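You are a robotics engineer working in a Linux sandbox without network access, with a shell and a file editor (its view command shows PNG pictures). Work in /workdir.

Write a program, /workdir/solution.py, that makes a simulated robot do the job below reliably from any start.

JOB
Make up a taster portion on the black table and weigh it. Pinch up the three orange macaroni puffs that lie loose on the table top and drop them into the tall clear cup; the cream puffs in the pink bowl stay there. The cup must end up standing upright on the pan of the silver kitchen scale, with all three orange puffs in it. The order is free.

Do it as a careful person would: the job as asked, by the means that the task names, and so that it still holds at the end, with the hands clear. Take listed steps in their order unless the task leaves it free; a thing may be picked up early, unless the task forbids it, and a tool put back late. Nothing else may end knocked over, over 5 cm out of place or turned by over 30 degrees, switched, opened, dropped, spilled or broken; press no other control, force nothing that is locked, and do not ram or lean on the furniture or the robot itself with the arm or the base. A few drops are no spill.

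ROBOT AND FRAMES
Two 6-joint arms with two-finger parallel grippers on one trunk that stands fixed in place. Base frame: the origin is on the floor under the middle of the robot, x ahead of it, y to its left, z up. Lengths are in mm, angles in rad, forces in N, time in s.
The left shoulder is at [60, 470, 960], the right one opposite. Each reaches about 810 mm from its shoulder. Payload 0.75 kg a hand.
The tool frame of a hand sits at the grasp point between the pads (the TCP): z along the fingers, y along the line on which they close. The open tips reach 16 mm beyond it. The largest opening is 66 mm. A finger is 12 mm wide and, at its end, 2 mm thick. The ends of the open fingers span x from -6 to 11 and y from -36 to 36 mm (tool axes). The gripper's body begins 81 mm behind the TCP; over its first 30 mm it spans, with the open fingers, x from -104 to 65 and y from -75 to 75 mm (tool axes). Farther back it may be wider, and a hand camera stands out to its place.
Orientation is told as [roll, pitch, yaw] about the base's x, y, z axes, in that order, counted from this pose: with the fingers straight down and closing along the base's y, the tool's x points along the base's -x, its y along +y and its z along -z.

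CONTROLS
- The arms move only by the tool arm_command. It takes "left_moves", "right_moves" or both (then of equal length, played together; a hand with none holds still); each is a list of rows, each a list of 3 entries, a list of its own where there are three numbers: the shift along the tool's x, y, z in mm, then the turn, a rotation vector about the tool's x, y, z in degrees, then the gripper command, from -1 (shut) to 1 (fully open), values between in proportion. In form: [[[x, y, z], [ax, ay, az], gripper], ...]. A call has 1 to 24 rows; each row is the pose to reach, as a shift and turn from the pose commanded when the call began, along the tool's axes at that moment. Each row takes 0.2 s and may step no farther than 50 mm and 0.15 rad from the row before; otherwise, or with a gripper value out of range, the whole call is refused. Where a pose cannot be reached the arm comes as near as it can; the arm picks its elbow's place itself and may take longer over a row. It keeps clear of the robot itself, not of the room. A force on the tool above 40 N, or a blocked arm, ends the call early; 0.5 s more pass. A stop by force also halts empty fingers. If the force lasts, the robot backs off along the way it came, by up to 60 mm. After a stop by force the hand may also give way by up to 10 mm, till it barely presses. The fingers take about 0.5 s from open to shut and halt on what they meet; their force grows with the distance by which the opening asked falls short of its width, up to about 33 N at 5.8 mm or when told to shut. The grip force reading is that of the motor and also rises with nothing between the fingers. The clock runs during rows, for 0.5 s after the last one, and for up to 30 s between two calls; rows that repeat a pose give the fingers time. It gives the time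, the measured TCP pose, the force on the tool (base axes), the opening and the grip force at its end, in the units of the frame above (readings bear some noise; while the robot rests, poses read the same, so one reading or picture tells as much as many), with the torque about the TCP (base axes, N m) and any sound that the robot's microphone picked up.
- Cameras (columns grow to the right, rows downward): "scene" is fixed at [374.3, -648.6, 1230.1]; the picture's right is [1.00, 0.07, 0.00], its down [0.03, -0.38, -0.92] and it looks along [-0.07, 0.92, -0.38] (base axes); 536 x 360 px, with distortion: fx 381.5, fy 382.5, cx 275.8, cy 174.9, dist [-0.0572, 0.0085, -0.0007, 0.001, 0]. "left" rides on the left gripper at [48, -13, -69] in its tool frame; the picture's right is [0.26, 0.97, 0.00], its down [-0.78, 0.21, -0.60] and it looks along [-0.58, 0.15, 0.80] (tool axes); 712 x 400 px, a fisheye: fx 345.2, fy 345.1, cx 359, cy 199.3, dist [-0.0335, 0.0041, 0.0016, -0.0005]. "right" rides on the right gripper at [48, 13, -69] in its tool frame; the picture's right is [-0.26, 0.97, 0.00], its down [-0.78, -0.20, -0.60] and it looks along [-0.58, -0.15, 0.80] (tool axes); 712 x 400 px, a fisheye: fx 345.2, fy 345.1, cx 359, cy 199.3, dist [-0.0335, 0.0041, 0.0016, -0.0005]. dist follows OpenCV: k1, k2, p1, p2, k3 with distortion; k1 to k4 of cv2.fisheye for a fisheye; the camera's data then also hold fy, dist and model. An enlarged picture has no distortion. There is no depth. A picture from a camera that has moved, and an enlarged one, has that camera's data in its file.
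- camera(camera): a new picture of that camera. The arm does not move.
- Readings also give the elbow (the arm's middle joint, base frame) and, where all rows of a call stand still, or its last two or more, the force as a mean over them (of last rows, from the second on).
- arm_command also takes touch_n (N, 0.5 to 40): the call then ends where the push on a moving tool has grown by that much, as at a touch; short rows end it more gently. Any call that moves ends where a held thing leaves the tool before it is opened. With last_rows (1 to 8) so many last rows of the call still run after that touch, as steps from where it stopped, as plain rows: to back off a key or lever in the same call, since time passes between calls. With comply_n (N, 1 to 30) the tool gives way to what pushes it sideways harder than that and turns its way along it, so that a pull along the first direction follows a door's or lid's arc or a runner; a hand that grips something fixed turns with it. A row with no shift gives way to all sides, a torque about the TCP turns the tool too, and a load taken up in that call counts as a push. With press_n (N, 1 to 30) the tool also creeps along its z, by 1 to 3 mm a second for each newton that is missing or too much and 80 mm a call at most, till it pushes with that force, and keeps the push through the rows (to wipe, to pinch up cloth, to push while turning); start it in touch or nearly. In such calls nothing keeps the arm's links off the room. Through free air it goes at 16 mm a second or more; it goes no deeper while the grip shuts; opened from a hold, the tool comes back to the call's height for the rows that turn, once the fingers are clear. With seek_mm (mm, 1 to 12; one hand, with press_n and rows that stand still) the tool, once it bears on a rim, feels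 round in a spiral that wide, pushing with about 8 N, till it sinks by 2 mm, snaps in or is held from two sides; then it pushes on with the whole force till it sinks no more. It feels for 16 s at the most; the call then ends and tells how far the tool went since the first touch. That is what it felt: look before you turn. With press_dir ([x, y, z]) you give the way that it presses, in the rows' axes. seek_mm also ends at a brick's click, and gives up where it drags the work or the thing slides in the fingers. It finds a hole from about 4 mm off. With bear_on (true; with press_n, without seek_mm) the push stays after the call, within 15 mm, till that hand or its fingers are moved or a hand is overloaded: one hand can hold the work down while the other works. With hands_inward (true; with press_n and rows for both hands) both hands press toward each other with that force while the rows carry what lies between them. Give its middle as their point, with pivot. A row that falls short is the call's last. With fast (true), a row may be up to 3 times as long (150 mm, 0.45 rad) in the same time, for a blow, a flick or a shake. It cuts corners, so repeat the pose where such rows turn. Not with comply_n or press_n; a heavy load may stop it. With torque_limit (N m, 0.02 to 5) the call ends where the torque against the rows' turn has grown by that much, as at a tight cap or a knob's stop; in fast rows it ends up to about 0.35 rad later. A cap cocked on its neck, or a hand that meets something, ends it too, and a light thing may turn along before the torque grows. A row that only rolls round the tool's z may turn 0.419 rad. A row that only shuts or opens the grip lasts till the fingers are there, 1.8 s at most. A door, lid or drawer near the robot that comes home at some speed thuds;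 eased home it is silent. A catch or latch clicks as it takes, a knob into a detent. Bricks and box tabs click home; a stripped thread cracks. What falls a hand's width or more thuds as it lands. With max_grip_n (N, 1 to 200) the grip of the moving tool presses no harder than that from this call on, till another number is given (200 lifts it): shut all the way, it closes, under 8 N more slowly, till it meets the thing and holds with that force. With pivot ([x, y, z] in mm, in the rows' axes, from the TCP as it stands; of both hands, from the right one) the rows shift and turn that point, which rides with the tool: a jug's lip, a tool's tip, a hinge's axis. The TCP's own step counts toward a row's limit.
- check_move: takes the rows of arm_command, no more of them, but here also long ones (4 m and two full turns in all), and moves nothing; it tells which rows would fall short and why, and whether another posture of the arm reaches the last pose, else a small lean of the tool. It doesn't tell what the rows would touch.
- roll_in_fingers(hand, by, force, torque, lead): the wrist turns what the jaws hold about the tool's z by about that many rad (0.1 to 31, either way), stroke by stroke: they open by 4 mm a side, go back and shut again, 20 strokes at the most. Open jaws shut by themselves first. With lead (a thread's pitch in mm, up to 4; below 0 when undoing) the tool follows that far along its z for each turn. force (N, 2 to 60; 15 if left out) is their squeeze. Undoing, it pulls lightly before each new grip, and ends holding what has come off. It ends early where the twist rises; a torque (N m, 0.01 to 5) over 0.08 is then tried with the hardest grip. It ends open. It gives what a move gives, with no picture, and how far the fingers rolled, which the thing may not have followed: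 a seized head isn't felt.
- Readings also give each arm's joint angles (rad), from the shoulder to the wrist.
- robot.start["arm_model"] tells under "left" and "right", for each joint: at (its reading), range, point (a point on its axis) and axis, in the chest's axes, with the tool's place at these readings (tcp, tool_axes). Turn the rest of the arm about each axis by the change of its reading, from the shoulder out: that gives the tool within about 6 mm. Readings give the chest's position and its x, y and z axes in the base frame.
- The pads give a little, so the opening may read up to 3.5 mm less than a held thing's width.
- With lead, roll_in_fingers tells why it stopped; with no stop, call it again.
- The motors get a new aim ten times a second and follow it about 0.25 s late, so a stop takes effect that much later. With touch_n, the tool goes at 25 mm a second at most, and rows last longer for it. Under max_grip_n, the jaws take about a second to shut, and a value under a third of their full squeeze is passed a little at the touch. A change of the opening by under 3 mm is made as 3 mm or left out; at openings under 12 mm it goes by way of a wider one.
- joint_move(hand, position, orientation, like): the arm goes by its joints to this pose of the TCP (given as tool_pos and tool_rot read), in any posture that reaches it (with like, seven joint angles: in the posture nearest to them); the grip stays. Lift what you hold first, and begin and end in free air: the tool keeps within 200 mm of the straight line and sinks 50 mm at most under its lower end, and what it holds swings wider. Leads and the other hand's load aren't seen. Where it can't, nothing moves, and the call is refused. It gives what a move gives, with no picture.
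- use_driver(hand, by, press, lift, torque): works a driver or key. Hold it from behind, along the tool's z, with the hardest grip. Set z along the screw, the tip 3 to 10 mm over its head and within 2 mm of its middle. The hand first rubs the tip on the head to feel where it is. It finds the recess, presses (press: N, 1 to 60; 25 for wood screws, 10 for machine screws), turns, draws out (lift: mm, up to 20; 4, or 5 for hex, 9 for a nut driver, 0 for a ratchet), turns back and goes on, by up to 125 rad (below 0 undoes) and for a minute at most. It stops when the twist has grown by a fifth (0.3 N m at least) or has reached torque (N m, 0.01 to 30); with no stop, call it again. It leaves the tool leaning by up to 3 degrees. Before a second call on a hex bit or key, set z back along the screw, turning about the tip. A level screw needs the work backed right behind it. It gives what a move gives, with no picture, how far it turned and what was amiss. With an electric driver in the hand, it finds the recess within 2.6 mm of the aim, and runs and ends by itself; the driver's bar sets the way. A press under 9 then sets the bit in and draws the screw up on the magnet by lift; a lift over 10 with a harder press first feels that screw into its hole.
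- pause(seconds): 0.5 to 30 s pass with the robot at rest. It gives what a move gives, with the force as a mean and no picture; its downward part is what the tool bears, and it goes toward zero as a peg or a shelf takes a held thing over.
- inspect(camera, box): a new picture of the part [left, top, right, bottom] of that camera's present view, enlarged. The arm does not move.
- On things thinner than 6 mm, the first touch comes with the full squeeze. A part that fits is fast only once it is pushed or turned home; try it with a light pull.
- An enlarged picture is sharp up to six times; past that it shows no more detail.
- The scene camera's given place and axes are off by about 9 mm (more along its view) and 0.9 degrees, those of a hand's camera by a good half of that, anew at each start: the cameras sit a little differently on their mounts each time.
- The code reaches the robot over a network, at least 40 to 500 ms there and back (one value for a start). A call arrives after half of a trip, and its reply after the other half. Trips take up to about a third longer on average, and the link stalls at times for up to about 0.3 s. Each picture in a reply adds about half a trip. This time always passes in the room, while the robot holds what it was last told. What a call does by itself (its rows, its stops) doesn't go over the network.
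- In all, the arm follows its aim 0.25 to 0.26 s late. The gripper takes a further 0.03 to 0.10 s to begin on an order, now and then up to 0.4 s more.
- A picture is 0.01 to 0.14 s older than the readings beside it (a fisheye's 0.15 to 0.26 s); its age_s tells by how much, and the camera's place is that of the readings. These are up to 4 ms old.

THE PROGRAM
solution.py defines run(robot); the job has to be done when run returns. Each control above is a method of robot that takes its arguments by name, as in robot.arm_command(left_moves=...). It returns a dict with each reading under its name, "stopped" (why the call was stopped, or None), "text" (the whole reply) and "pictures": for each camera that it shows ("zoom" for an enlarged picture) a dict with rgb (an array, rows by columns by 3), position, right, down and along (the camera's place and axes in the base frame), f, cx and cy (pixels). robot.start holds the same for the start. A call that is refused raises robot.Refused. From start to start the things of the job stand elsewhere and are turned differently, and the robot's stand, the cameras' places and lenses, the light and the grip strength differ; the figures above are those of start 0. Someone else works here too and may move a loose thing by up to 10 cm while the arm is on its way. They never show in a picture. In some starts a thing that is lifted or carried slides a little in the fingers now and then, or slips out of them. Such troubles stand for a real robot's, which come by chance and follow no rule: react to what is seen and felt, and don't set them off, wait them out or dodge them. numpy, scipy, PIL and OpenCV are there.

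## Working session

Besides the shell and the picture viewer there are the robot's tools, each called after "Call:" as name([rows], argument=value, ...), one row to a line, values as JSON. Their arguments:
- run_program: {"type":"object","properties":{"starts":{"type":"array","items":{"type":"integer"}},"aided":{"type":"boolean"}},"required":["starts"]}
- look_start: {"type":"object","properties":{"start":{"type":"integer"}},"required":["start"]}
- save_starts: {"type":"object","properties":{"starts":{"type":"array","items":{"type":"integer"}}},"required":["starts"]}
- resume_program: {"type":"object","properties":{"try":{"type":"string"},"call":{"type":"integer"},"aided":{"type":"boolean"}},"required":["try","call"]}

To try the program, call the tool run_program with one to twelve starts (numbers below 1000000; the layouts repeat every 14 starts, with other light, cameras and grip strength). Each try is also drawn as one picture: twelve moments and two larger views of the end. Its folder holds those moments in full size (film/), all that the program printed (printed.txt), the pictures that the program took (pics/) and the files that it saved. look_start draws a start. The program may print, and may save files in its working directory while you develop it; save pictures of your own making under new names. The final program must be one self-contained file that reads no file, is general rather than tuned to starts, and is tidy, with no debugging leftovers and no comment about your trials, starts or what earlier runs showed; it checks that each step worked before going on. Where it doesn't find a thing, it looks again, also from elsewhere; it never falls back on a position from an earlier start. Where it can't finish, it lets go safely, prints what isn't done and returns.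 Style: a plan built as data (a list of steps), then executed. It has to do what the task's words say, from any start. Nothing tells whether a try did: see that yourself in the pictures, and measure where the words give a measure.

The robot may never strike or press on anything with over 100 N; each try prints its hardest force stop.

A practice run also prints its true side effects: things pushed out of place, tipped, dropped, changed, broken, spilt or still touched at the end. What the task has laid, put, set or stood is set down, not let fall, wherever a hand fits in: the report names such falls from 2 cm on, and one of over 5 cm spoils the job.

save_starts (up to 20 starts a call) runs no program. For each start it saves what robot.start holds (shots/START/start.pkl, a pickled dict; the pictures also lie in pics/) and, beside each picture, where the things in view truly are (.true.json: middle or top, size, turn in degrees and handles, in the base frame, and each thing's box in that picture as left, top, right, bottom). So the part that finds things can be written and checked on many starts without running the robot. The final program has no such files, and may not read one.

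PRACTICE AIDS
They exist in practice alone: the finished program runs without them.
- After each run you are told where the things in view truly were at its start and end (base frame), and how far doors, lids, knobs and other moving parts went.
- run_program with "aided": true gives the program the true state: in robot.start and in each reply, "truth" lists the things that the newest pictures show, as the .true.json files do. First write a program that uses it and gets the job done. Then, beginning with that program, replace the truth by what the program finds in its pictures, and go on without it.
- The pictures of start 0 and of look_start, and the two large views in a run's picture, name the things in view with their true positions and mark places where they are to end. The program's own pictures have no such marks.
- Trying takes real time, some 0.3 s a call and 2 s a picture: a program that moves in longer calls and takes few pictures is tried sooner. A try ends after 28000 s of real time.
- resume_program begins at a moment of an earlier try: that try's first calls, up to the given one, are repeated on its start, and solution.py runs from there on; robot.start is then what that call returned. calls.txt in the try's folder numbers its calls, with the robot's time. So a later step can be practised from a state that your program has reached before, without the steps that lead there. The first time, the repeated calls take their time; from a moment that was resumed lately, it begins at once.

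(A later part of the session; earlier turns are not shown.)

```bash
cd /workdir && cat src/30_see.py
```

```text
# ---------------------------------------------------------------- mapping the table

def stereo_points(a, b):
    """Points of the surfaces that both views show."""
    step, width = np.radians(0.25), np.linalg.norm(b.pos - a.pos)
    base = (b.pos - a.pos) / width
    side = unit(np.cross(a.rot[:, 2] + b.rot[:, 2], base))
    along, about = np.meshgrid(np.arange(-340, 240) * step, np.arange(-260, 260) * step)
    rays = np.sin(along)[..., None] * base + np.cos(along)[..., None] * (
        np.cos(about)[..., None] * np.cross(base, side) + np.sin(about)[..., None] * side)
    details, seen = [], []
    for view in (a, b):
        bright, _, _, free = view.sample(view.pos + 100 * rays)
        around = cv2.GaussianBlur(bright * free, (0, 0), 6) / (cv2.GaussianBlur(np.float32(free), (0, 0), 6) + 1e-6)
        details.append((bright - around) * free)
        seen.append(np.float32(free))
    matcher = cv2.StereoSGBM_create(0, 128, 5, P1=200, P2=1200, disp12MaxDiff=1, preFilterCap=31, uniquenessRatio=12,
                                    speckleWindowSize=40, speckleRange=2, mode=cv2.STEREO_SGBM_MODE_SGBM_3WAY)
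    shift = matcher.compute(*[np.clip(128 + 200 * d, 0, 255).astype(np.uint8) for d in details]) / 16
    rows, columns = np.indices(shift.shape)
    twins = np.dstack([columns - shift, rows])
    slope_a, slope_b = np.gradient(details[0], axis=1), np.gradient(lookup(details[1], twins), axis=1)
    both, aa, bb = (cv2.blur(p, (7, 7)) for p in (slope_a * slope_b, slope_a ** 2, slope_b ** 2))
    good = ((shift > 8) & (both > 0.65 * np.sqrt((aa + 2e-5) * (bb + 2e-5)))
            & (cv2.erode(seen[0] * lookup(seen[1], twins), np.ones((9, 9))) > 0.99))
    parallax = shift[good] * step
    return a.pos + rays[good] * (width * np.cos(along[good] - parallax) / np.sin(parallax))[:, None]


def map_table(views):
    """The table's height, and points of whatever stands well above it."""
    clouds = [stereo_points(a, b) for a, b in combinations(views, 2)
              if 40 < np.linalg.norm(a.pos - b.pos) < 140 and angle_between(a.rot[:, 2], b.rot[:, 2]) < 60]
    clouds = [c[((c > (*REGION[:, 0], 400)) & (c < (*REGION[:, 1], 1000))).all(1)] for c in clouds]
    clouds = [c[np.unique(np.round(c / 4), axis=0, return_index=True)[1]] for c in clouds if len(c)]
    if len(clouds) < 5:
        raise Trouble("too little of the table shows")
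    points = np.concatenate(clouds)
    votes = sum(np.isfinite(cKDTree(c).query(points, distance_upper_bound=7)[0]).astype(int) for c in clouds)
    points = points[votes >= 3]
    if len(points) < 2000:
        raise Trouble("too little of the table shows")
    table = np.bincount(points[:, 2].round().astype(int)).argmax()
    table = np.median(points[np.abs(points[:, 2] - table) < 5, 2])
    return table, points[points[:, 2] > table + 30]


def level_grid(height, cell):
    """Points of a level plane over the region within reach."""
    x, y = np.meshgrid(np.arange(*REGION[0], cell), np.arange(*REGION[1], cell), indexing="ij")
    return np.dstack([x, y, np.full(x.shape, height)])


def matched(image, offsets, weights):
    """For each cell the weighted sum of the image at these offsets (in cells) from it."""
    offsets = np.round(offsets).astype(int)
    reach = np.abs(offsets).max()
    kernel = np.zeros((2 * reach + 1,) * 2, np.float32)
    np.add.at(kernel, tuple(offsets.T + reach), weights)
    return cv2.filter2D(np.float32(image), -1, kernel, borderType=cv2.BORDER_CONSTANT)


def peaks(score, count, apart):
    """The cells of the highest local maxima."""
    cells = np.argwhere(score == ndimage.maximum_filter(score, 2 * apart + 1))
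    return [tuple(cell) for cell in cells[np.argsort(-score[tuple(cells.T)])[:count]]]


# ---------------------------------------------------------------- the scale

class Scale:
    """The scale's pose: the middle of its top, and the heading from its display to its pan."""

    def __init__(self, middle, yaw):
        self.middle, self.yaw = np.array(middle, float), yaw
        self.axes = np.array([toward(yaw), toward(yaw + 90)])
        self.pan = self.middle + PAN_SHIFT * self.axes[0]

    def patch(self, along, across):
        return self.middle + np.array(list(product(along, across))) @ self.axes

    def covers(self, point):
        return (np.abs(self.axes @ (point - self.middle)) < SCALE_HALF_SIZE).all()

    def outline(self):
        """Points of the straight parts of its edge, and their inward normals."""
        points, normals = [], []
        for axis, sign in product((0, 1), (-1, 1)):
            for along in np.arange(15 - SCALE_HALF_SIZE[1 - axis], SCALE_HALF_SIZE[1 - axis] - 14, 3):
                points.append(sign * SCALE_HALF_SIZE[axis] * self.axes[axis] + along * self.axes[1 - axis])
                normals.append(-sign * self.axes[axis])
        return self.middle + np.array(points), np.array(normals)


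def scale_score(views, scale):
    """The share of the scale's visible edge at which it is brighter within than without."""
    points, normals = scale.outline()
    borne = total = 0
    for view in views:
        bright, _, _, free = view.sample(points + np.array([5, -5])[:, None, None] * normals)
        borne += (np.tanh((bright[0] - bright[1]) / 0.2) * free.all(0)).sum()
        total += free.all(0).sum()
    return borne / max(total, 0.6 * len(points))


def find_scale(views, table):
    """The bright rectangle of the scale's size, or None. The end with more detail has the display."""
    cell = 3.0
    grid = level_grid(table + SCALE_HEIGHT, cell)
    slopes, count = 0, 1
    for view in views:
        bright, _, _, free = view.sample(grid)
        slope = np.array(np.gradient(cv2.GaussianBlur(bright, (0, 0), 0.7)))
        free = cv2.erode(np.uint8(free), np.ones((5, 5)))
        slopes, count = slopes + free * slope / (np.linalg.norm(slope, axis=0) + 0.05), count + free
    slopes = slopes / count
    found = []
    for yaw in range(0, 180, 3):
        points, normals = Scale(np.zeros(3), yaw).outline()
        score = sum(matched(slopes[k], points[:, :2] / cell, normals[:, k]) for k in (0, 1))
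        found.append((score.max(), Scale(grid[np.unravel_index(score.argmax(), score.shape)], yaw)))
    scale = max(found, key=lambda entry: entry[0])[1]
    if scale_score(views, scale) < SCALE_SURE:
        return None
    detail = np.linalg.norm(slopes, axis=0)
    ends = [Scale(scale.middle, scale.yaw + flip) for flip in (0, 180)]
    cells = [(end.patch(range(-96, -72, 3), range(-66, 67, 3)) - grid[0, 0])[:, :2] / cell for end in ends]
    return ends[np.argmax([ndimage.map_coordinates(detail, c.T, order=1).mean() for c in cells])]


# ---------------------------------------------------------------- the cup

class Cup:
    """The cup's pose: the middle of its foot and its axis."""

    def __init__(self, foot, axis=UP):
        self.foot, self.axis = np.array(foot, float), unit(axis)
        self.top = self.foot + CUP_HEIGHT * self.axis
        self.tilt = angle_between(self.axis, UP)

    def spokes(self, count):
        angle = np.linspace(0, 2 * np.pi, count, endpoint=False)
        return np.c_[np.cos(angle), np.sin(angle)] @ np.array(square_to(self.axis))

    def circles(self, count):
        """Points and tangents of the two rings and of the foot's edge."""
        spokes = self.spokes(count)
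        points = [self.foot + z * self.axis + r * spokes for z, r in CUP_RINGS + [(1.0, CUP_FOOT_RADIUS)]]
        return np.array(points), np.cross(self.axis, spokes)

    def wall(self):
        spokes = self.spokes(32)
        return np.linspace(self.foot + CUP_FOOT_RADIUS * spokes, self.top + CUP_TOP_RADIUS * spokes, 16).reshape(-1, 3)

    def encloses(self, points, margin):
        along = (points - self.foot) @ self.axis
        across = np.linalg.norm(points - self.foot - along[..., None] * self.axis, axis=-1)
        radius = np.interp(along, (0, CUP_HEIGHT), (CUP_FOOT_RADIUS, CUP_TOP_RADIUS))
        return (along > -margin) & (along < CUP_HEIGHT + margin) & (across < radius + margin)

    def moved(self, old, new):
        """This cup after a tool that holds it has gone from one pose to another."""
        swing = new[1] @ old[1].T
        return Cup(new[0] + swing @ (self.foot - old[0]), swing @ self.axis)


def cup_evidence(view, cup, reach):
    """How well the cup's circles show at offsets across them, up to reach (mm)."""
    points, tangents = cup.circles(72)
    across = unit(np.cross(points - view.pos, tangents))
    across *= np.sign((across * (points - points.mean(1, keepdims=True))).sum(-1, keepdims=True))
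    gap = 6
    offsets = 0.5 * np.arange(-round(2 * reach) - gap, round(2 * reach) + gap + 1)
    bright, pink, _, free = view.sample(points[:, :, None] + across[:, :, None] * offsets[:, None])
    seen = free[..., :-2 * gap] & free[..., 2 * gap:]
    inner, middle, outer = bright[:2, :, :-2 * gap], bright[:2, :, gap:-gap], bright[:2, :, 2 * gap:]
    ridge = np.maximum(middle - np.maximum(inner, outer), 0.7 * (np.minimum(inner, outer) - middle))
    edge = pink[2:, :, gap - 3:-gap - 3] - pink[2:, :, gap + 3:3 - gap]
    strength = np.tanh(np.maximum(np.concatenate([ridge / 0.15, edge / 0.04]), 0))
    return points, across, offsets[gap:-gap], strength * seen, seen


def cup_score(views, cup):
    """The share of the cup's visible circles that the pictures bear out."""
    found = [cup_evidence(view, cup, 1.0)[3:] for view in views]
    return sum(s.max(-1).sum() for s, _ in found) / (sum(v.any(-1).sum() for _, v in found) + 30)


def refine_cup(views, cup, keep_axis):
    """Move the cup till its circles lie on what the pictures show."""
    for reach in (7, 5, 3.5, 2.5, 2, 1.5):
        slopes, misses, weights = [], [], []
        for view in views:
            points, across, offsets, strength, _ = cup_evidence(view, cup, reach)
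            rated = strength * np.exp(-0.5 * (offsets / reach) ** 2)
            power = strength ** 2 * (np.abs(offsets - offsets[rated.argmax(-1)][..., None]) <= 1.5)
            misses.append(((power * offsets).sum(-1) / (power.sum(-1) + 1e-9)).ravel())
            slopes.append(np.concatenate([across, np.cross(points - cup.top, across)], -1).reshape(-1, 6))
            weights.append((power.max(-1) * 150 / np.linalg.norm(points - view.pos, axis=-1)).ravel())
        slopes, misses, weights = map(np.concatenate, (slopes, misses, weights))
        damping = np.diag([0.3] * 3 + [1e12 if keep_axis else 300.0] * 3)
        step = np.zeros(6)
        for _ in range(4):
            trust = weights / (1 + ((misses - slopes @ step) / (0.35 * reach)) ** 2)
            step = np.linalg.solve(slopes.T @ (slopes * trust[:, None]) + damping, slopes.T @ (trust * misses))
        axis = cup.axis if keep_axis else turn(step[3:]) @ cup.axis
        cup = Cup(cup.top + step[:3] - CUP_HEIGHT * axis, axis)
    return cup


def best_cup(views, guesses, keep_axis):
    """The guess that, once refined, the pictures bear out best; None if they bear out none."""
    cups = [refine_cup(views, guess, keep_axis) for guess in guesses]
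    scores = [cup_score(views, cup) for cup in cups]
    return cups[np.argmax(scores)] if max(scores) > CUP_SURE else None


def find_cup(views, table):
    """Search the table for the cup's two white rings, as it stands or else as it lies."""
    cell = 3.0
    lines = [np.tanh(cv2.morphologyEx(view.layers[..., 0], cv2.MORPH_TOPHAT, np.ones((7, 7))) / 0.2)
             for view in views]
    lines = [np.dstack([line * view.layers[..., 3], view.layers[..., 3]]) for view, line in zip(views, lines)]
    levels = {}

    def evidence(index):
        if index not in levels:
            grid = level_grid(table + index * cell, cell)
            total = sum(lookup(line, view.project(grid)) for view, line in zip(views, lines))
            mean = total[..., 0] / (total[..., 1] + 2)
            levels[index] = mean - cv2.blur(mean, (7, 7))
        return levels[index]

    slope = (CUP_TOP_RADIUS - CUP_FOOT_RADIUS) / CUP_HEIGHT
    standing = [Cup([0, 0, table]), Cup([0, 0, table + SCALE_HEIGHT])]
    lying = [Cup([0, 0, table + CUP_FOOT_RADIUS], toward(yaw) + slope * UP) for yaw in range(0, 360, 6)]
    places = level_grid(0.0, cell)
    for models in (standing, lying):
        guesses = []
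        for model in models:
            points = model.circles(72)[0][:2].reshape(-1, 3) - [0, 0, table]
            index = np.round(points[:, 2] / cell).astype(int)
            score = sum(matched(evidence(i), points[index == i, :2] / cell, 1) for i in set(index))
            guesses += [(score[at], Cup(model.foot + places[at], model.axis)) for at in peaks(score, 3, 8)]
        guesses = [guess for _, guess in sorted(guesses, key=lambda entry: -entry[0])[:6]]
        cup = best_cup(views, guesses, keep_axis=models is standing)
        if cup is not None:
            return cup
    return None


# ---------------------------------------------------------------- the puffs

def orange_spots(view):
    """Round, lone orange spots: for each its ray and the distance at which a puff looks that large."""
    r, g, b = cv2.GaussianBlur(view.rgb.astype(np.float32), (0, 0), 0.8).transpose(2, 0, 1)
    warmth = r - b
    warm = (warmth > 0.3 * r + 8) & (r > 1.08 * g) & (g > b + 0.2 * warmth)
    tinted = (r - g > 0.2 * r + 8) | warm
    free = view.free(0.5)
    free[[0, -1]] = free[:, [0, -1]] = False
    _, labels, stats, _ = cv2.connectedComponentsWithStats(warm.astype(np.uint8))
    spots = []
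    for i in np.flatnonzero((stats[1:, 4] > 20) & (stats[1:, 4] < 9000)) + 1:
        x, y, w, h = stats[i, :4]
        box = np.s_[max(y - 12, 0):y + h + 12, max(x - 12, 0):x + w + 12]
        blob = labels[box] == i
        blob &= warmth[box] > 0.4 * np.percentile(warmth[box][blob], 70)
        hull = cv2.convexHull(np.argwhere(blob)[:, ::-1].astype(np.int32))
        solid = cv2.fillConvexPoly(np.zeros(blob.shape, np.uint8), hull, 1)
        around = (cv2.dilate(solid, np.ones((13, 13))) > 0) & (cv2.dilate(solid, np.ones((7, 7))) == 0)
        if blob.sum() < max(15, 0.6 * solid.sum()) or not around.any() or tinted[box][around].mean() > 0.3:
            continue
        rays = view.rays(np.argwhere(solid)[:, ::-1] + [box[1].start, box[0].start])
        spread = np.sqrt(np.maximum(np.linalg.eigvalsh(np.cov(rays.T))[1:], 1e-12))
        if spread[1] < 1.55 * spread[0] and free[box][solid > 0].all():
            spots.append((unit(rays.mean(0)), np.sqrt(PUFF_AREA / (4 * np.pi * spread.prod()))))
    return spots


def find_puffs(views, table, scale):
    """The middles of the puffs that several views show lying on the table or on the scale."""
    sightings = []
    for view in views:
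        for (ray, distance), floor in product(orange_spots(view), (table, scale.middle[2])):
            reach = (floor + PUFF_RADIUS - view.pos[2]) / min(ray[2], -1e-3)
            place = view.pos + reach * ray
            if 0.75 < distance / reach < 1.35 and scale.covers(place) == (floor > table):
                sightings.append((place, ray, reach))
    puffs = []
    while sightings:
        places, rays, reaches = map(np.array, zip(*sightings))
        close = np.linalg.norm(places[:, None] - places, axis=-1) < 7
        group = close[close.sum(1).argmax()]
        sightings = [s for s, place in zip(sightings, places) if np.linalg.norm(place - places[group].mean(0)) > 12]
        if (rays[group] @ rays[group].T).min() > np.cos(np.radians(10)):
            continue
        blind = (np.eye(3) - rays[group, :, None] * rays[group, None]) * (300 / reaches[group, None, None]) ** 2
        blind += np.diag([0, 0, 0.1])
        puff = np.linalg.solve(blind.sum(0), np.einsum("nij,nj->i", blind, places[group]))
        if abs(puff[2] - places[group, 2].mean()) < 4:
            puffs.append(puff)
    return puffs


def facing_patch(view, point, reach, cell):
    """A square grid of points round this one, at right angles to the line of sight."""
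    first, second = square_to(point - view.pos)
    steps = np.arange(-reach, reach + cell / 2, cell)
    return point + steps[:, None, None] * first + steps[:, None] * second


def disc(radius, inner=0.0):
    """The offsets of the cells within this radius (in cells) and not within the inner one."""
    cells = np.indices((2 * int(radius) + 1,) * 2).reshape(2, -1).T - int(radius)
    distance = np.linalg.norm(cells, axis=1)
    return cells[(distance <= radius) & (distance >= inner)]


def puff_near(view, place):
    """The middle of the puff that this view shows near this place, or None."""
    grid = facing_patch(view, place, 26, 1.0)
    _, _, orange, free = view.sample(grid)
    body, around = disc(PUFF_RADIUS + 1.5), disc(PUFF_RADIUS + 6, PUFF_RADIUS + 3)
    score = matched(orange * free, body, 1 / len(body)) - matched(orange * free, around, 0.5 / len(around))
    score, grid = score[14:-14, 14:-14], grid[14:-14, 14:-14]
    if score.max() < 0.3:
        return None
    ray = grid[score > 0.93 * score.max()].mean(0) - view.pos
    return view.pos + ray * (place[2] - view.pos[2]) / ray[2]


def puffs_in(view, cup):
    """How many puffs this view shows on the cup's floor."""
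    cell = 0.5
    middle = cup.foot + (PUFF_RADIUS + 3) * cup.axis
    grid = facing_patch(view, middle, CUP_FOOT_RADIUS + 4, cell)
    _, _, orange, free = view.sample(grid)
    mask = (cv2.GaussianBlur(orange, (0, 0), 1.5) > 0.5) & free
    mask = ndimage.binary_opening(mask & (np.linalg.norm(grid - middle, axis=-1) < CUP_FOOT_RADIUS + 4), iterations=3)
    return int(mask.sum() * cell ** 2 / PUFF_AREA + 0.65)
```

```bash
cd /workdir && cat src/40_job.py
```

```text
# ---------------------------------------------------------------- choosing poses

Grip = namedtuple("Grip", "opening force widths point")     # point: where the thing is held, in tool axes
PUFF_GRIP = Grip(36.0, 4.0, (10.0, 22.0), np.array([3.3, 0.0, 11.5]))
CUP_GRIP = Grip(45.0, 6.0, (0.8, 10.0), np.array([3.3, 0.0, 3.0]))
CRUISE = 230.0          # the height over the table at which the hands travel
CARRY = 36.0            # the height over the table at which the cup's foot travels
# The left hand's places for looking round: x, y, z, yaw, tilt, bank. The right hand's are their mirror image.
SURVEY = np.array([(300, 130, 1040, 0, 0, 0), (250, 60, 1000, 35, -5, -15), (300, 30, 1000, -25, 25, 0),
                   (380, -20, 1000, -65, 35, 0), (390, 160, 1000, -105, 5, -15), (370, 180, 1000, -150, 15, -20),
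                   (330, 220, 1000, -50, -18, 0), (260, 230, 1080, -10, 10, 25)], float)
DETOURS = np.array([(0, 0, 0, 0, 0, 0), (30, 40, 0, 15, 0, 0), (50, 10, 20, -20, 10, 0), (10, 70, 10, 0, -5, 0)], float)


def cheapest(options, burden):
    """Of (cost, option) pairs the option with the least cost and burden, and that sum; None if all are too much."""
    best = None, np.inf
    for cost, option in sorted(options, key=lambda entry: entry[0]):
        if cost >= best[1]:
            break
        best = min(best, (option, cost + burden(*option)), key=lambda entry: entry[1])
    return best


def shell(centres, radii):
    """Points on the surface of these balls."""
    directions = unit([d for d in product((-1, 0, 1), repeat=3) if any(d)])
    return (np.reshape(centres, (-1, 1, 3)) + np.reshape(radii, (-1, 1, 1)) * directions).reshape(-1, 3)


def puff_pose(middle, yaw, tilt):
    """The tool pose that has a puff's middle here."""
    rot = attitude(yaw, tilt)
    return middle - rot @ PUFF_GRIP.point, rot


def rim_pose(cup, spoke, side, lean):
    """The tool pose that pinches the cup's wall at this spoke, leaning along the rim toward this side."""
    spoke = unit(spoke - (spoke @ cup.axis) * cup.axis)
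    rim = cup.top + CUP_TOP_RADIUS * spoke
    down, ahead = unit(cup.foot + CUP_FOOT_RADIUS * spoke - rim), side * np.cross(cup.axis, spoke)
    sine, cosine = np.sin(np.radians(lean)), np.cos(np.radians(lean))
    x, z = sine * down - cosine * ahead, cosine * down + sine * ahead
    rot = np.c_[x, np.cross(z, x), z]
    return rim + 11 * down - rot @ CUP_GRIP.point, rot


def rim_approach(cup, *grasp):
    """The poses by which the hand comes to the rim: well above it, just off it and on it."""
    pose = rim_pose(cup, *grasp)
    near = shifted(pose, 40 * cup.axis)
    return shifted(near, 30 * UP - 20 * pose[1][:, 2]), near, pose


def carried(pose, cup, foot, spin):
    """The tool pose that has the held cup upright at foot, turned by spin (degrees) about the vertical."""
    swing = turn(np.radians(spin) * UP) @ turn(np.radians(cup.tilt) * unit(np.cross(cup.axis, UP)))
    return foot + swing @ (pose[0] - cup.foot), swing @ pose[1]


class Space:
    """Points of whatever a hand has to keep clear of, over a floor."""

    def __init__(self, points, floor):
        self.tree, self.floor = cKDTree(points[points[:, 2] > floor + 4]), floor

    def crowding(self, centres, radii):
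        """0 if these balls have ample room, 1 if one of them touches something. Fingertips may near the floor."""
        gap = self.tree.query(centres, distance_upper_bound=100)[0] - radii
        gap = np.minimum(gap, np.where(radii > 20, centres[:, 2] - self.floor - radii, np.inf))
        return max(0.0, (1 - gap / (4 + 0.6 * np.minimum(radii, 35))).max())

    def burden(self, arm, opening, *poses):
        """What the arm's strain and the want of room cost at these poses."""
        total = 0.0
        for pose in poses:
            q = arm.posture(*pose)
            crowding = np.inf if q is None else self.crowding(*arm.balls(q, opening))
            if crowding >= 1:
                return np.inf
            total += 20 * arm.strain(q) ** 2 + 50 * crowding ** 2
        return total


# ---------------------------------------------------------------- the job

class Job:
    """What is known of the table, and the actions that the plan is made of."""

    def __init__(self, robot):
        link = Link(robot)
        self.arms = {hand: Arm(link, hand) for hand in HANDS}
        self.calibration = Calibration(self.arms)
        for hand, arm in self.arms.items():
            self.calibration.add(View(arm, robot.start["pictures"][hand]))
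        front = product(range(60, 181, 10), range(-560, 561, 10), (-115, -135, -155))
        self.trunk = np.array(robot.start["chest position"]) + np.array(list(front))
        self.table = self.clutter = self.scale = self.cup = None
        self.puffs = []              # the loose ones
        self.views = []              # the last look round, till something may have moved
        self.rounds = 0
        self.cup_arm = self.puff_arm = None
        self.cup_origin = self.puff_origin = None
        self.pinched = self.in_cup = 0
        self.checked = False

    # ------------------------------------------------------------ moving about

    def other(self, arm):
        return next(a for a in self.arms.values() if a is not arm)

    def free_arms(self):
        return [arm for arm in self.arms.values() if arm is not self.puff_arm]

    def space(self, without=None, beside=None, floor=None):
        """Everything known but the thing to be taken; with beside, that arm as well."""
        parts = [self.trunk, self.clutter] + [shell(puff, PUFF_RADIUS) for puff in self.puffs if puff is not without]
        if self.scale is not None:
            top = self.scale.patch(*[np.arange(-half, half + 1, 5) for half in SCALE_HALF_SIZE])
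            parts += [top, top - SCALE_HEIGHT / 2 * UP]
        if self.cup is not None and self.cup is not without:
            parts.append(self.cup.wall())
        if beside is not None:
            parts.append(shell(*beside.balls(beside.joints() + beside.offset, beside.opening)))
        return Space(np.concatenate(parts), self.table if floor is None else floor)

    def travel(self, arm, pose, low=False):
        """Go to this pose over whatever is in the way; with low, climb only as late as there is room."""
        start, goal = arm.joints() + arm.offset, arm.posture(*pose)
        if goal is None:
            raise Trouble(f"the {arm.hand} arm cannot reach {np.round(pose[0])}")
        if np.abs(goal - start).max() < 0.04:
            return
        if self.table is None:
            return arm.follow(arm.divided([start, goal], 28))
        space = self.space(beside=self.other(arm))

        def path(late, higher):
            over = [arm.raised(q, self.table + CRUISE + higher) for q in (start + late * (goal - start), goal)]
            return arm.divided([start, *over, goal], 28)

        def burden(*route):
            return sum(10 * space.crowding(*arm.balls(q, arm.opening)) ** 2 + 5 * max(arm.strain(q) - 0.8, 0)
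                       for q in path(*route))

        routes = product((0.6, 0.3, 0.0) if low else (0.0,), (0, 40, 90))
        route, _ = cheapest([(higher / 20 - late, (late, higher)) for late, higher in routes], burden)
        arm.follow(path(*route))

    def rest(self, arm):
        """Hold the hand high on its own side, with its camera on the pan once that is known."""
        target = arm.shoulder + [400, -150 * arm.side, -200] if self.scale is None else self.scale.pan + 50 * UP
        out = level(target - arm.shoulder)
        if arm is not self.puff_arm:
            arm.opening = FULL_OPENING
        self.travel(arm, aimed(arm.shoulder + 130 * unit(out) + 0.22 * out + 160 * UP, target))

    # ------------------------------------------------------------ looking

    def look_round(self):
        """Take pictures from many sides with each free hand, every time from other places."""
        places = SURVEY + DETOURS[self.rounds % len(DETOURS)]
        self.rounds += 1
        views = []
        for arm in self.free_arms():
            self.rest(self.other(arm))
            for x, y, z, yaw, tilt, bank in places:
                pose = np.array([x, arm.side * y, z]), attitude(arm.side * yaw, tilt, arm.side * bank)
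                if arm.posture(*pose) is not None:
                    self.travel(arm, pose)
                    views.append(arm.look())
            self.rest(arm)
        self.views = views

    def survey(self):
        self.look_round()
        for view in self.views:
            self.calibration.add(view)
        if self.calibration.fit() < 500:
            raise Trouble("the pictures have too little in common to calibrate the arms")
        self.table, tops = map_table(self.calibration.views)
        self.tops = tops
        self.fill_clutter()

    def fill_clutter(self):
        """Take everything below a point that was seen over the table to be solid."""
        cells = np.unique(np.round(self.tops / 8), axis=0) * 8
        columns = (cells[:, None] - np.arange(0, 300, 8)[:, None] * UP).reshape(-1, 3)
        self.clutter = np.unique(columns[columns[:, 2] > self.table], axis=0)

    def recent_views(self):
        if not self.views:
            self.look_round()
        return self.views

    def seek_scale(self):
        self.scale = find_scale(self.recent_views(), self.table)
        if self.scale is None:
            raise Trouble("the scale is not to be seen")

    def seek_cup(self):
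        self.cup = find_cup(self.recent_views(), self.table)
        if self.cup is None:
            raise Trouble("the cup is not to be seen")
        self.tops = self.tops[~self.cup.encloses(self.tops, 14)]
        self.fill_clutter()

    def seek_puffs(self):
        puffs = find_puffs(self.recent_views(), self.table, self.scale)
        self.puffs = [puff for puff in puffs if not self.cup.encloses(puff, 3)]
        if self.pinched > self.in_cup + (self.puff_arm is not None) and self.cup_on_pan():
            self.count_puffs(PUFF_COUNT - len(self.puffs))
        if not self.puffs and self.in_cup < PUFF_COUNT:
            raise Trouble("no loose puff is to be seen")

    def sight_scale(self, views):
        if scale_score(views, self.scale) < SCALE_SURE:
            self.scale = None
            raise Trouble("the scale is not where it was")

    def sight_cup(self, views):
        """Make sure that the cup stands where it is thought to, and refine that place."""
        nudges = [0 * UP] + [8 * toward(yaw) for yaw in range(0, 360, 90)]
        self.cup = best_cup(views, [Cup(self.cup.foot + nudge, self.cup.axis) for nudge in nudges], keep_axis=True)
        if self.cup is None:
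            raise Trouble("the cup is not where it was")

    def sight_puff(self, arm, place):
        place = puff_near(arm.look(), place)
        if place is None:
            raise Trouble("the puff is not where it was")
        return place

    def count_puffs(self, expected):
        """Count the puffs in the cup; while there seem to be fewer than expected, look again from nearer."""
        arm = min(self.free_arms(), key=lambda a: np.linalg.norm(a.shoulder - self.cup.foot))
        yaw = heading(self.cup.foot - arm.shoulder)
        nearer = [aimed(self.cup.foot + 330 * UP - off * toward(yaw + aside), self.cup.foot)
                  for off, aside in ((70, 0), (150, 50), (150, -50))]
        seen = 0
        for pose in [None] + [pose for pose in nearer if arm.posture(*pose) is not None]:
            if pose is None:
                self.rest(arm)
            else:
                self.rest(self.other(arm))
                self.travel(arm, pose)
            view = arm.look()
            self.sight_cup([view])
            outline = view.project(facing_patch(view, self.cup.foot + 10 * UP, 45, 45)).reshape(-1, 2)
            box = np.clip([outline.min(0), outline.max(0)], 0, view.rgb.shape[1::-1]).round().astype(int)
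            seen = max(seen, puffs_in(arm.look(box.ravel().tolist()), self.cup))
            if seen >= expected:
                break
        self.in_cup = min(seen, self.pinched - (self.puff_arm is not None), PUFF_COUNT)
        self.rest(arm)

    # ------------------------------------------------------------ the cup

    def cup_on_pan(self):
        if self.cup is None or self.scale is None or self.cup_arm is not None or self.cup.tilt > 5:
            return False
        off = self.cup.foot - self.scale.pan
        return np.linalg.norm(off[:2]) < PAN_RADIUS - CUP_FOOT_RADIUS - 8 and abs(off[2]) < 8

    def cup_route(self, goal):
        """Places for the cup's foot on a low way to above the goal, round whatever is near."""
        start = level(self.cup.foot + self.cup.top) / 2 + (self.table + CARRY) * UP
        end = level(goal) + (self.table + CARRY) * UP
        space = Space(np.r_[self.trunk, self.clutter], self.table)
        heights, radii = np.array([30, 70, 105, 135]), np.array([29.0, 34, 38, 42])

        def route(aside, step):
            bend = (start + end) / 2 + aside * unit(np.cross(UP, end - start))
            return [start] + [place for a, b in ((start, bend), (bend, end))
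                              for place in np.linspace(a, b, 2 + int(np.linalg.norm(b - a) / step))[1:]]

        def burden(aside):
            return 50 * np.mean([space.crowding(foot + heights[:, None] * UP, radii) ** 2 for foot in route(aside, 15)])

        (aside,), _ = cheapest([(abs(aside) / 20, (aside,)) for aside in range(-80, 81, 20)], burden)
        return route(aside, 90)

    def choose_spin(self, arm, pose, route, goal, space):
        """By how much to turn the held cup on its way so that the arm is at ease, and what that costs."""
        def burden(spin):
            end = carried(pose, self.cup, goal, spin)
            half_way = carried(pose, self.cup, route[len(route) // 2], spin / 2)
            return space.burden(arm, CUP_GRIP.opening, end, shifted(end, 50 * UP), half_way)

        return cheapest([(abs(spin) / 20, (spin,)) for spin in range(-90, 91, 15)], burden)

    def pinch_cup(self):
        cup, space, route = self.cup, self.space(without=self.cup), self.cup_route(self.scale.pan)

        def cost(arm, *grasp):
            pos, rot = rim_pose(cup, *grasp)
            aside = angle_between(level(rot[:, 2] - rot[:, 0]), level(pos - arm.shoulder))
            return np.linalg.norm(pos - arm.shoulder) / 30 + angle_between(rot[:, 2], -UP) / 6 + aside / 15

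        def burden(arm, *grasp):
            poses = rim_approach(cup, *grasp)
            total = space.burden(arm, CUP_GRIP.opening, *poses, carried(poses[-1], cup, route[0], 0))
            return total if total == np.inf else total + self.choose_spin(arm, poses[-1], route, self.scale.pan, space)[1]

        options = product(self.free_arms(), cup.spokes(24), (-1, 1), (0, 10, 20, 30, 38, 45))
        choice, _ = cheapest([(cost(*option), option) for option in options], burden)
        if choice is None:
            raise Trouble("no hand can get at the cup")
        arm, *grasp = choice
        self.rest(self.other(arm))
        arm.opening = CUP_GRIP.opening
        self.travel(arm, rim_approach(cup, *grasp)[0])
        for stage in (1, 2):
            self.sight_cup([arm.look()])
            arm.move(rim_approach(self.cup, *grasp)[stage], step=10, within=2.5)
        arm.grip(0, CUP_GRIP.force)
        if not arm.holds(CUP_GRIP.widths):
            self.cup = None
            raise Trouble("the fingers missed the cup's rim")
        self.cup_arm, self.cup_origin = arm, level(route[0]) + self.table * UP
        self.cup_in_hand = self.cup.moved(arm.pose(), (np.zeros(3), np.eye(3)))
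        if self.scale.covers(self.cup_origin):
            self.cup_origin[2] += SCALE_HEIGHT

    def track_cup(self):
        """See how the cup hangs in the fingers, in which it may have turned or slid."""
        arm = self.cup_arm
        if not arm.holds(CUP_GRIP.widths):
            raise Trouble("the cup has slipped out of the fingers")
        pose, tool = arm.pose(), (np.zeros(3), np.eye(3))
        cup = self.cup_in_hand.moved(tool, pose)
        guesses = [cup.moved(pose, (pose[0] - slide * cup.axis, turn(np.radians(angle) * pose[1][:, 1]) @ pose[1]))
                   for slide, angle in product((0, 8), (0, -7, 7, -15, 15))]
        self.cup = best_cup([arm.look()], guesses, keep_axis=False) or cup
        self.cup_in_hand = self.cup.moved(pose, tool)

    def carry_cup(self, goal):
        """Lift the cup and take it to above the goal, setting it upright again after each stretch."""
        arm = self.cup_arm
        self.track_cup()
        route = self.cup_route(goal)
        spin, _ = self.choose_spin(arm, arm.pose(), route, goal, self.space(without=self.cup))
        if spin is None:
            raise Trouble("the cup cannot be carried there as it is held")
        arm.move(shifted(arm.pose(), (12 + 60 * np.linalg.norm(level(self.cup.axis))) * UP), step=8)
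        for index, foot in enumerate(route):
            self.track_cup()
            arm.move(carried(arm.pose(), self.cup, foot, spin[0] / (len(route) - 1) if index else 0), step=11)

    def release_cup(self, goal):
        """Lower the cup till it stands at the goal, let it go and draw the fingers out of it."""
        arm = self.cup_arm
        for height in (6.0, -1.5):
            self.track_cup()
            arm.move(carried(arm.pose(), self.cup, goal + height * UP, 0), step=4, within=3)
        arm.grip(30)
        self.cup_arm, self.cup = None, Cup(goal)
        arm.move(shifted(arm.pose(), 50 * UP), step=10)
        self.sight_cup([arm.look()])

    def stand_cup(self):
        arm = self.cup_arm
        self.carry_cup(self.scale.pan)
        self.sight_scale([arm.look(), self.other(arm).look()])
        self.release_cup(self.scale.pan)
        if not self.cup_on_pan():
            raise Trouble("the cup does not stand on the pan")

    # ------------------------------------------------------------ the puffs

    def choose_drop(self, arm):
        """The pose from which this arm lets a puff fall into the cup, and what it costs."""
        space, yaw = self.space(), heading(self.cup.top - arm.shoulder)
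        options = [(abs(aside) / 10 + tilt / 10 + short / 3,
                    puff_pose(self.cup.top + 14 * UP - short * toward(yaw), yaw + aside, tilt))
                   for aside, tilt, short in product(range(-30, 31, 15), range(20, 71, 5), (0, 8, 16))]
        return cheapest(options, lambda *pose: space.burden(arm, 30, pose, shifted(pose, 30 * UP)))

    def pinch_puff(self):
        spaces = [self.space(without=puff, floor=puff[2] - PUFF_RADIUS) for puff in self.puffs]
        options = []
        for arm in self.arms.values():
            drop_cost = self.choose_drop(arm)[1]
            for (index, puff), aside, tilt, narrower in product(enumerate(self.puffs), range(-90, 91, 15),
                                                                (-10, 0, 10, 20, 28, 35, 42), (0, 8)):
                cost = np.linalg.norm(puff - arm.shoulder) / 15 + abs(aside) / 10 + abs(tilt - 15) / 5 + narrower / 2
                options.append((cost + drop_cost / 2, (arm, index, heading(puff - arm.shoulder) + aside, tilt,
                                                       PUFF_GRIP.opening - narrower)))

        def burden(arm, index, yaw, tilt, opening):
            pose = puff_pose(self.puffs[index], yaw, tilt)
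            return spaces[index].burden(arm, opening, pose, shifted(pose, 70 * UP))

        choice, _ = cheapest(options, burden)
        if choice is None:
            raise Trouble("no hand can get at a loose puff")
        arm, index, yaw, tilt, opening = choice
        puff, self.views = self.puffs.pop(index), []
        self.rest(self.other(arm))
        arm.opening = opening
        self.travel(arm, puff_pose(puff + 70 * UP, yaw, tilt))
        puff = self.sight_puff(arm, puff)
        arm.move(puff_pose(puff + 26 * UP, yaw, tilt))
        close = self.sight_puff(arm, puff)
        if np.linalg.norm(close - puff) > 4:
            puff = close
            arm.move(puff_pose(puff + 20 * UP, yaw, tilt))
        arm.move(puff_pose(puff, yaw, tilt), step=8, within=2.2)
        arm.grip(0, PUFF_GRIP.force)
        if not arm.holds(PUFF_GRIP.widths):
            raise Trouble("the fingers missed the puff")
        self.puff_arm, self.puff_origin = arm, arm.pose()
        self.pinched += 1
        arm.move(shifted(arm.pose(), 45 * UP))
        self.feel_puff()

    def feel_puff(self):
        if not self.puff_arm.holds(PUFF_GRIP.widths):
            raise Trouble("the puff has slipped out of the fingers")

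    def drop_puff(self):
        arm, watcher = self.puff_arm, self.other(self.puff_arm)
        self.rest(watcher)
        self.sight_cup([watcher.look()])
        pose, _ = self.choose_drop(arm)
        if pose is None:
            raise Trouble("the hand cannot get over the cup")
        top = self.cup.top
        self.travel(arm, shifted(pose, 30 * UP), low=True)
        self.sight_cup([watcher.look(), arm.look()])
        arm.move(shifted(pose, self.cup.top - top), step=10)
        self.feel_puff()
        arm.grip(30)
        self.puff_arm = None
        arm.move(shifted(arm.pose(), 30 * UP))
        expected = self.in_cup + 1
        self.count_puffs(expected)
        if self.in_cup < expected:
            raise Trouble("the puff does not show in the cup")

    # ------------------------------------------------------------ ending

    def withdraw(self):
        """Take both hands away and look at the result once more."""
        for arm in self.arms.values():
            self.rest(arm)
        views = [arm.look() for arm in self.arms.values()]
        self.sight_scale(views)
        self.sight_cup(views)
        self.count_puffs(PUFF_COUNT)
        self.checked = self.cup_on_pan() and self.in_cup == PUFF_COUNT

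    def recover(self):
        """After a step has failed: stand a held cup down, back off and forget what may have moved."""
        self.views, self.puffs = [], []
        if self.puff_arm is not None and not self.puff_arm.holds(PUFF_GRIP.widths):
            self.puff_arm = None
        if self.cup_arm is not None:
            try:
                self.carry_cup(self.cup_origin)
                self.release_cup(self.cup_origin)
            except Trouble:
                self.cup_arm = self.cup = None
        for arm in self.arms.values():
            if arm.opening == 0 and arm is not self.puff_arm:
                arm.grip(30)
            if self.table is not None and arm.pose()[0][2] < self.table + CRUISE - 40:
                arm.move(shifted(arm.pose(), 45 * UP), step=10)
            self.rest(arm)

    def put_puff_back(self):
        arm = self.puff_arm
        if arm is not None:
            self.travel(arm, shifted(self.puff_origin, 45 * UP))
            arm.move(shifted(self.puff_origin, UP), step=8)
            arm.grip(30)
            self.puff_arm = None


# ---------------------------------------------------------------- the plan

Step = namedtuple("Step", "name act done")
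TRIES = 6


def make_plan(job):
    def taken():
        return job.in_cup + (job.puff_arm is not None)

    plan = [Step("look over the table", job.survey, lambda: job.table is not None),
            Step("find the scale", job.seek_scale, lambda: job.scale is not None),
            Step("find the cup", job.seek_cup, lambda: job.cup is not None),
            Step("pinch the cup's rim", job.pinch_cup, lambda: job.cup_arm is not None or job.cup_on_pan()),
            Step("stand the cup on the pan", job.stand_cup, job.cup_on_pan)]
    for n in range(1, PUFF_COUNT + 1):
        plan += [Step(f"find puff {n}", job.seek_puffs, lambda n=n: bool(job.puffs) or taken() >= n),
                 Step(f"pinch up puff {n}", job.pinch_puff, lambda n=n: taken() >= n),
                 Step(f"drop puff {n} into the cup", job.drop_puff, lambda n=n: job.in_cup >= n)]
    return plan + [Step("withdraw and check the result", job.withdraw, lambda: job.checked)]


def attempt(name, act):
    """Run an action; tells whether it went without trouble."""
    try:
        act()
    except Trouble as trouble:
        print(f"{name}: {trouble}")
        return False
    return True


def run(robot):
    job = Job(robot)
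    plan, tries = make_plan(job), Counter()
    while (step := next((step for step in plan if not step.done()), None)) and tries[step.name] < TRIES:
        tries[step.name] += 1
        if not attempt(step.name, step.act):
            attempt("back off", job.recover)
    if step is None:
        print("Done: the cup stands on the pan with the three orange puffs in it.")
        return
    attempt("put the puff down", job.put_puff_back)
    attempt("back off", job.recover)
    print("Not done: " + "; ".join(step.name for step in plan if not step.done()))
```

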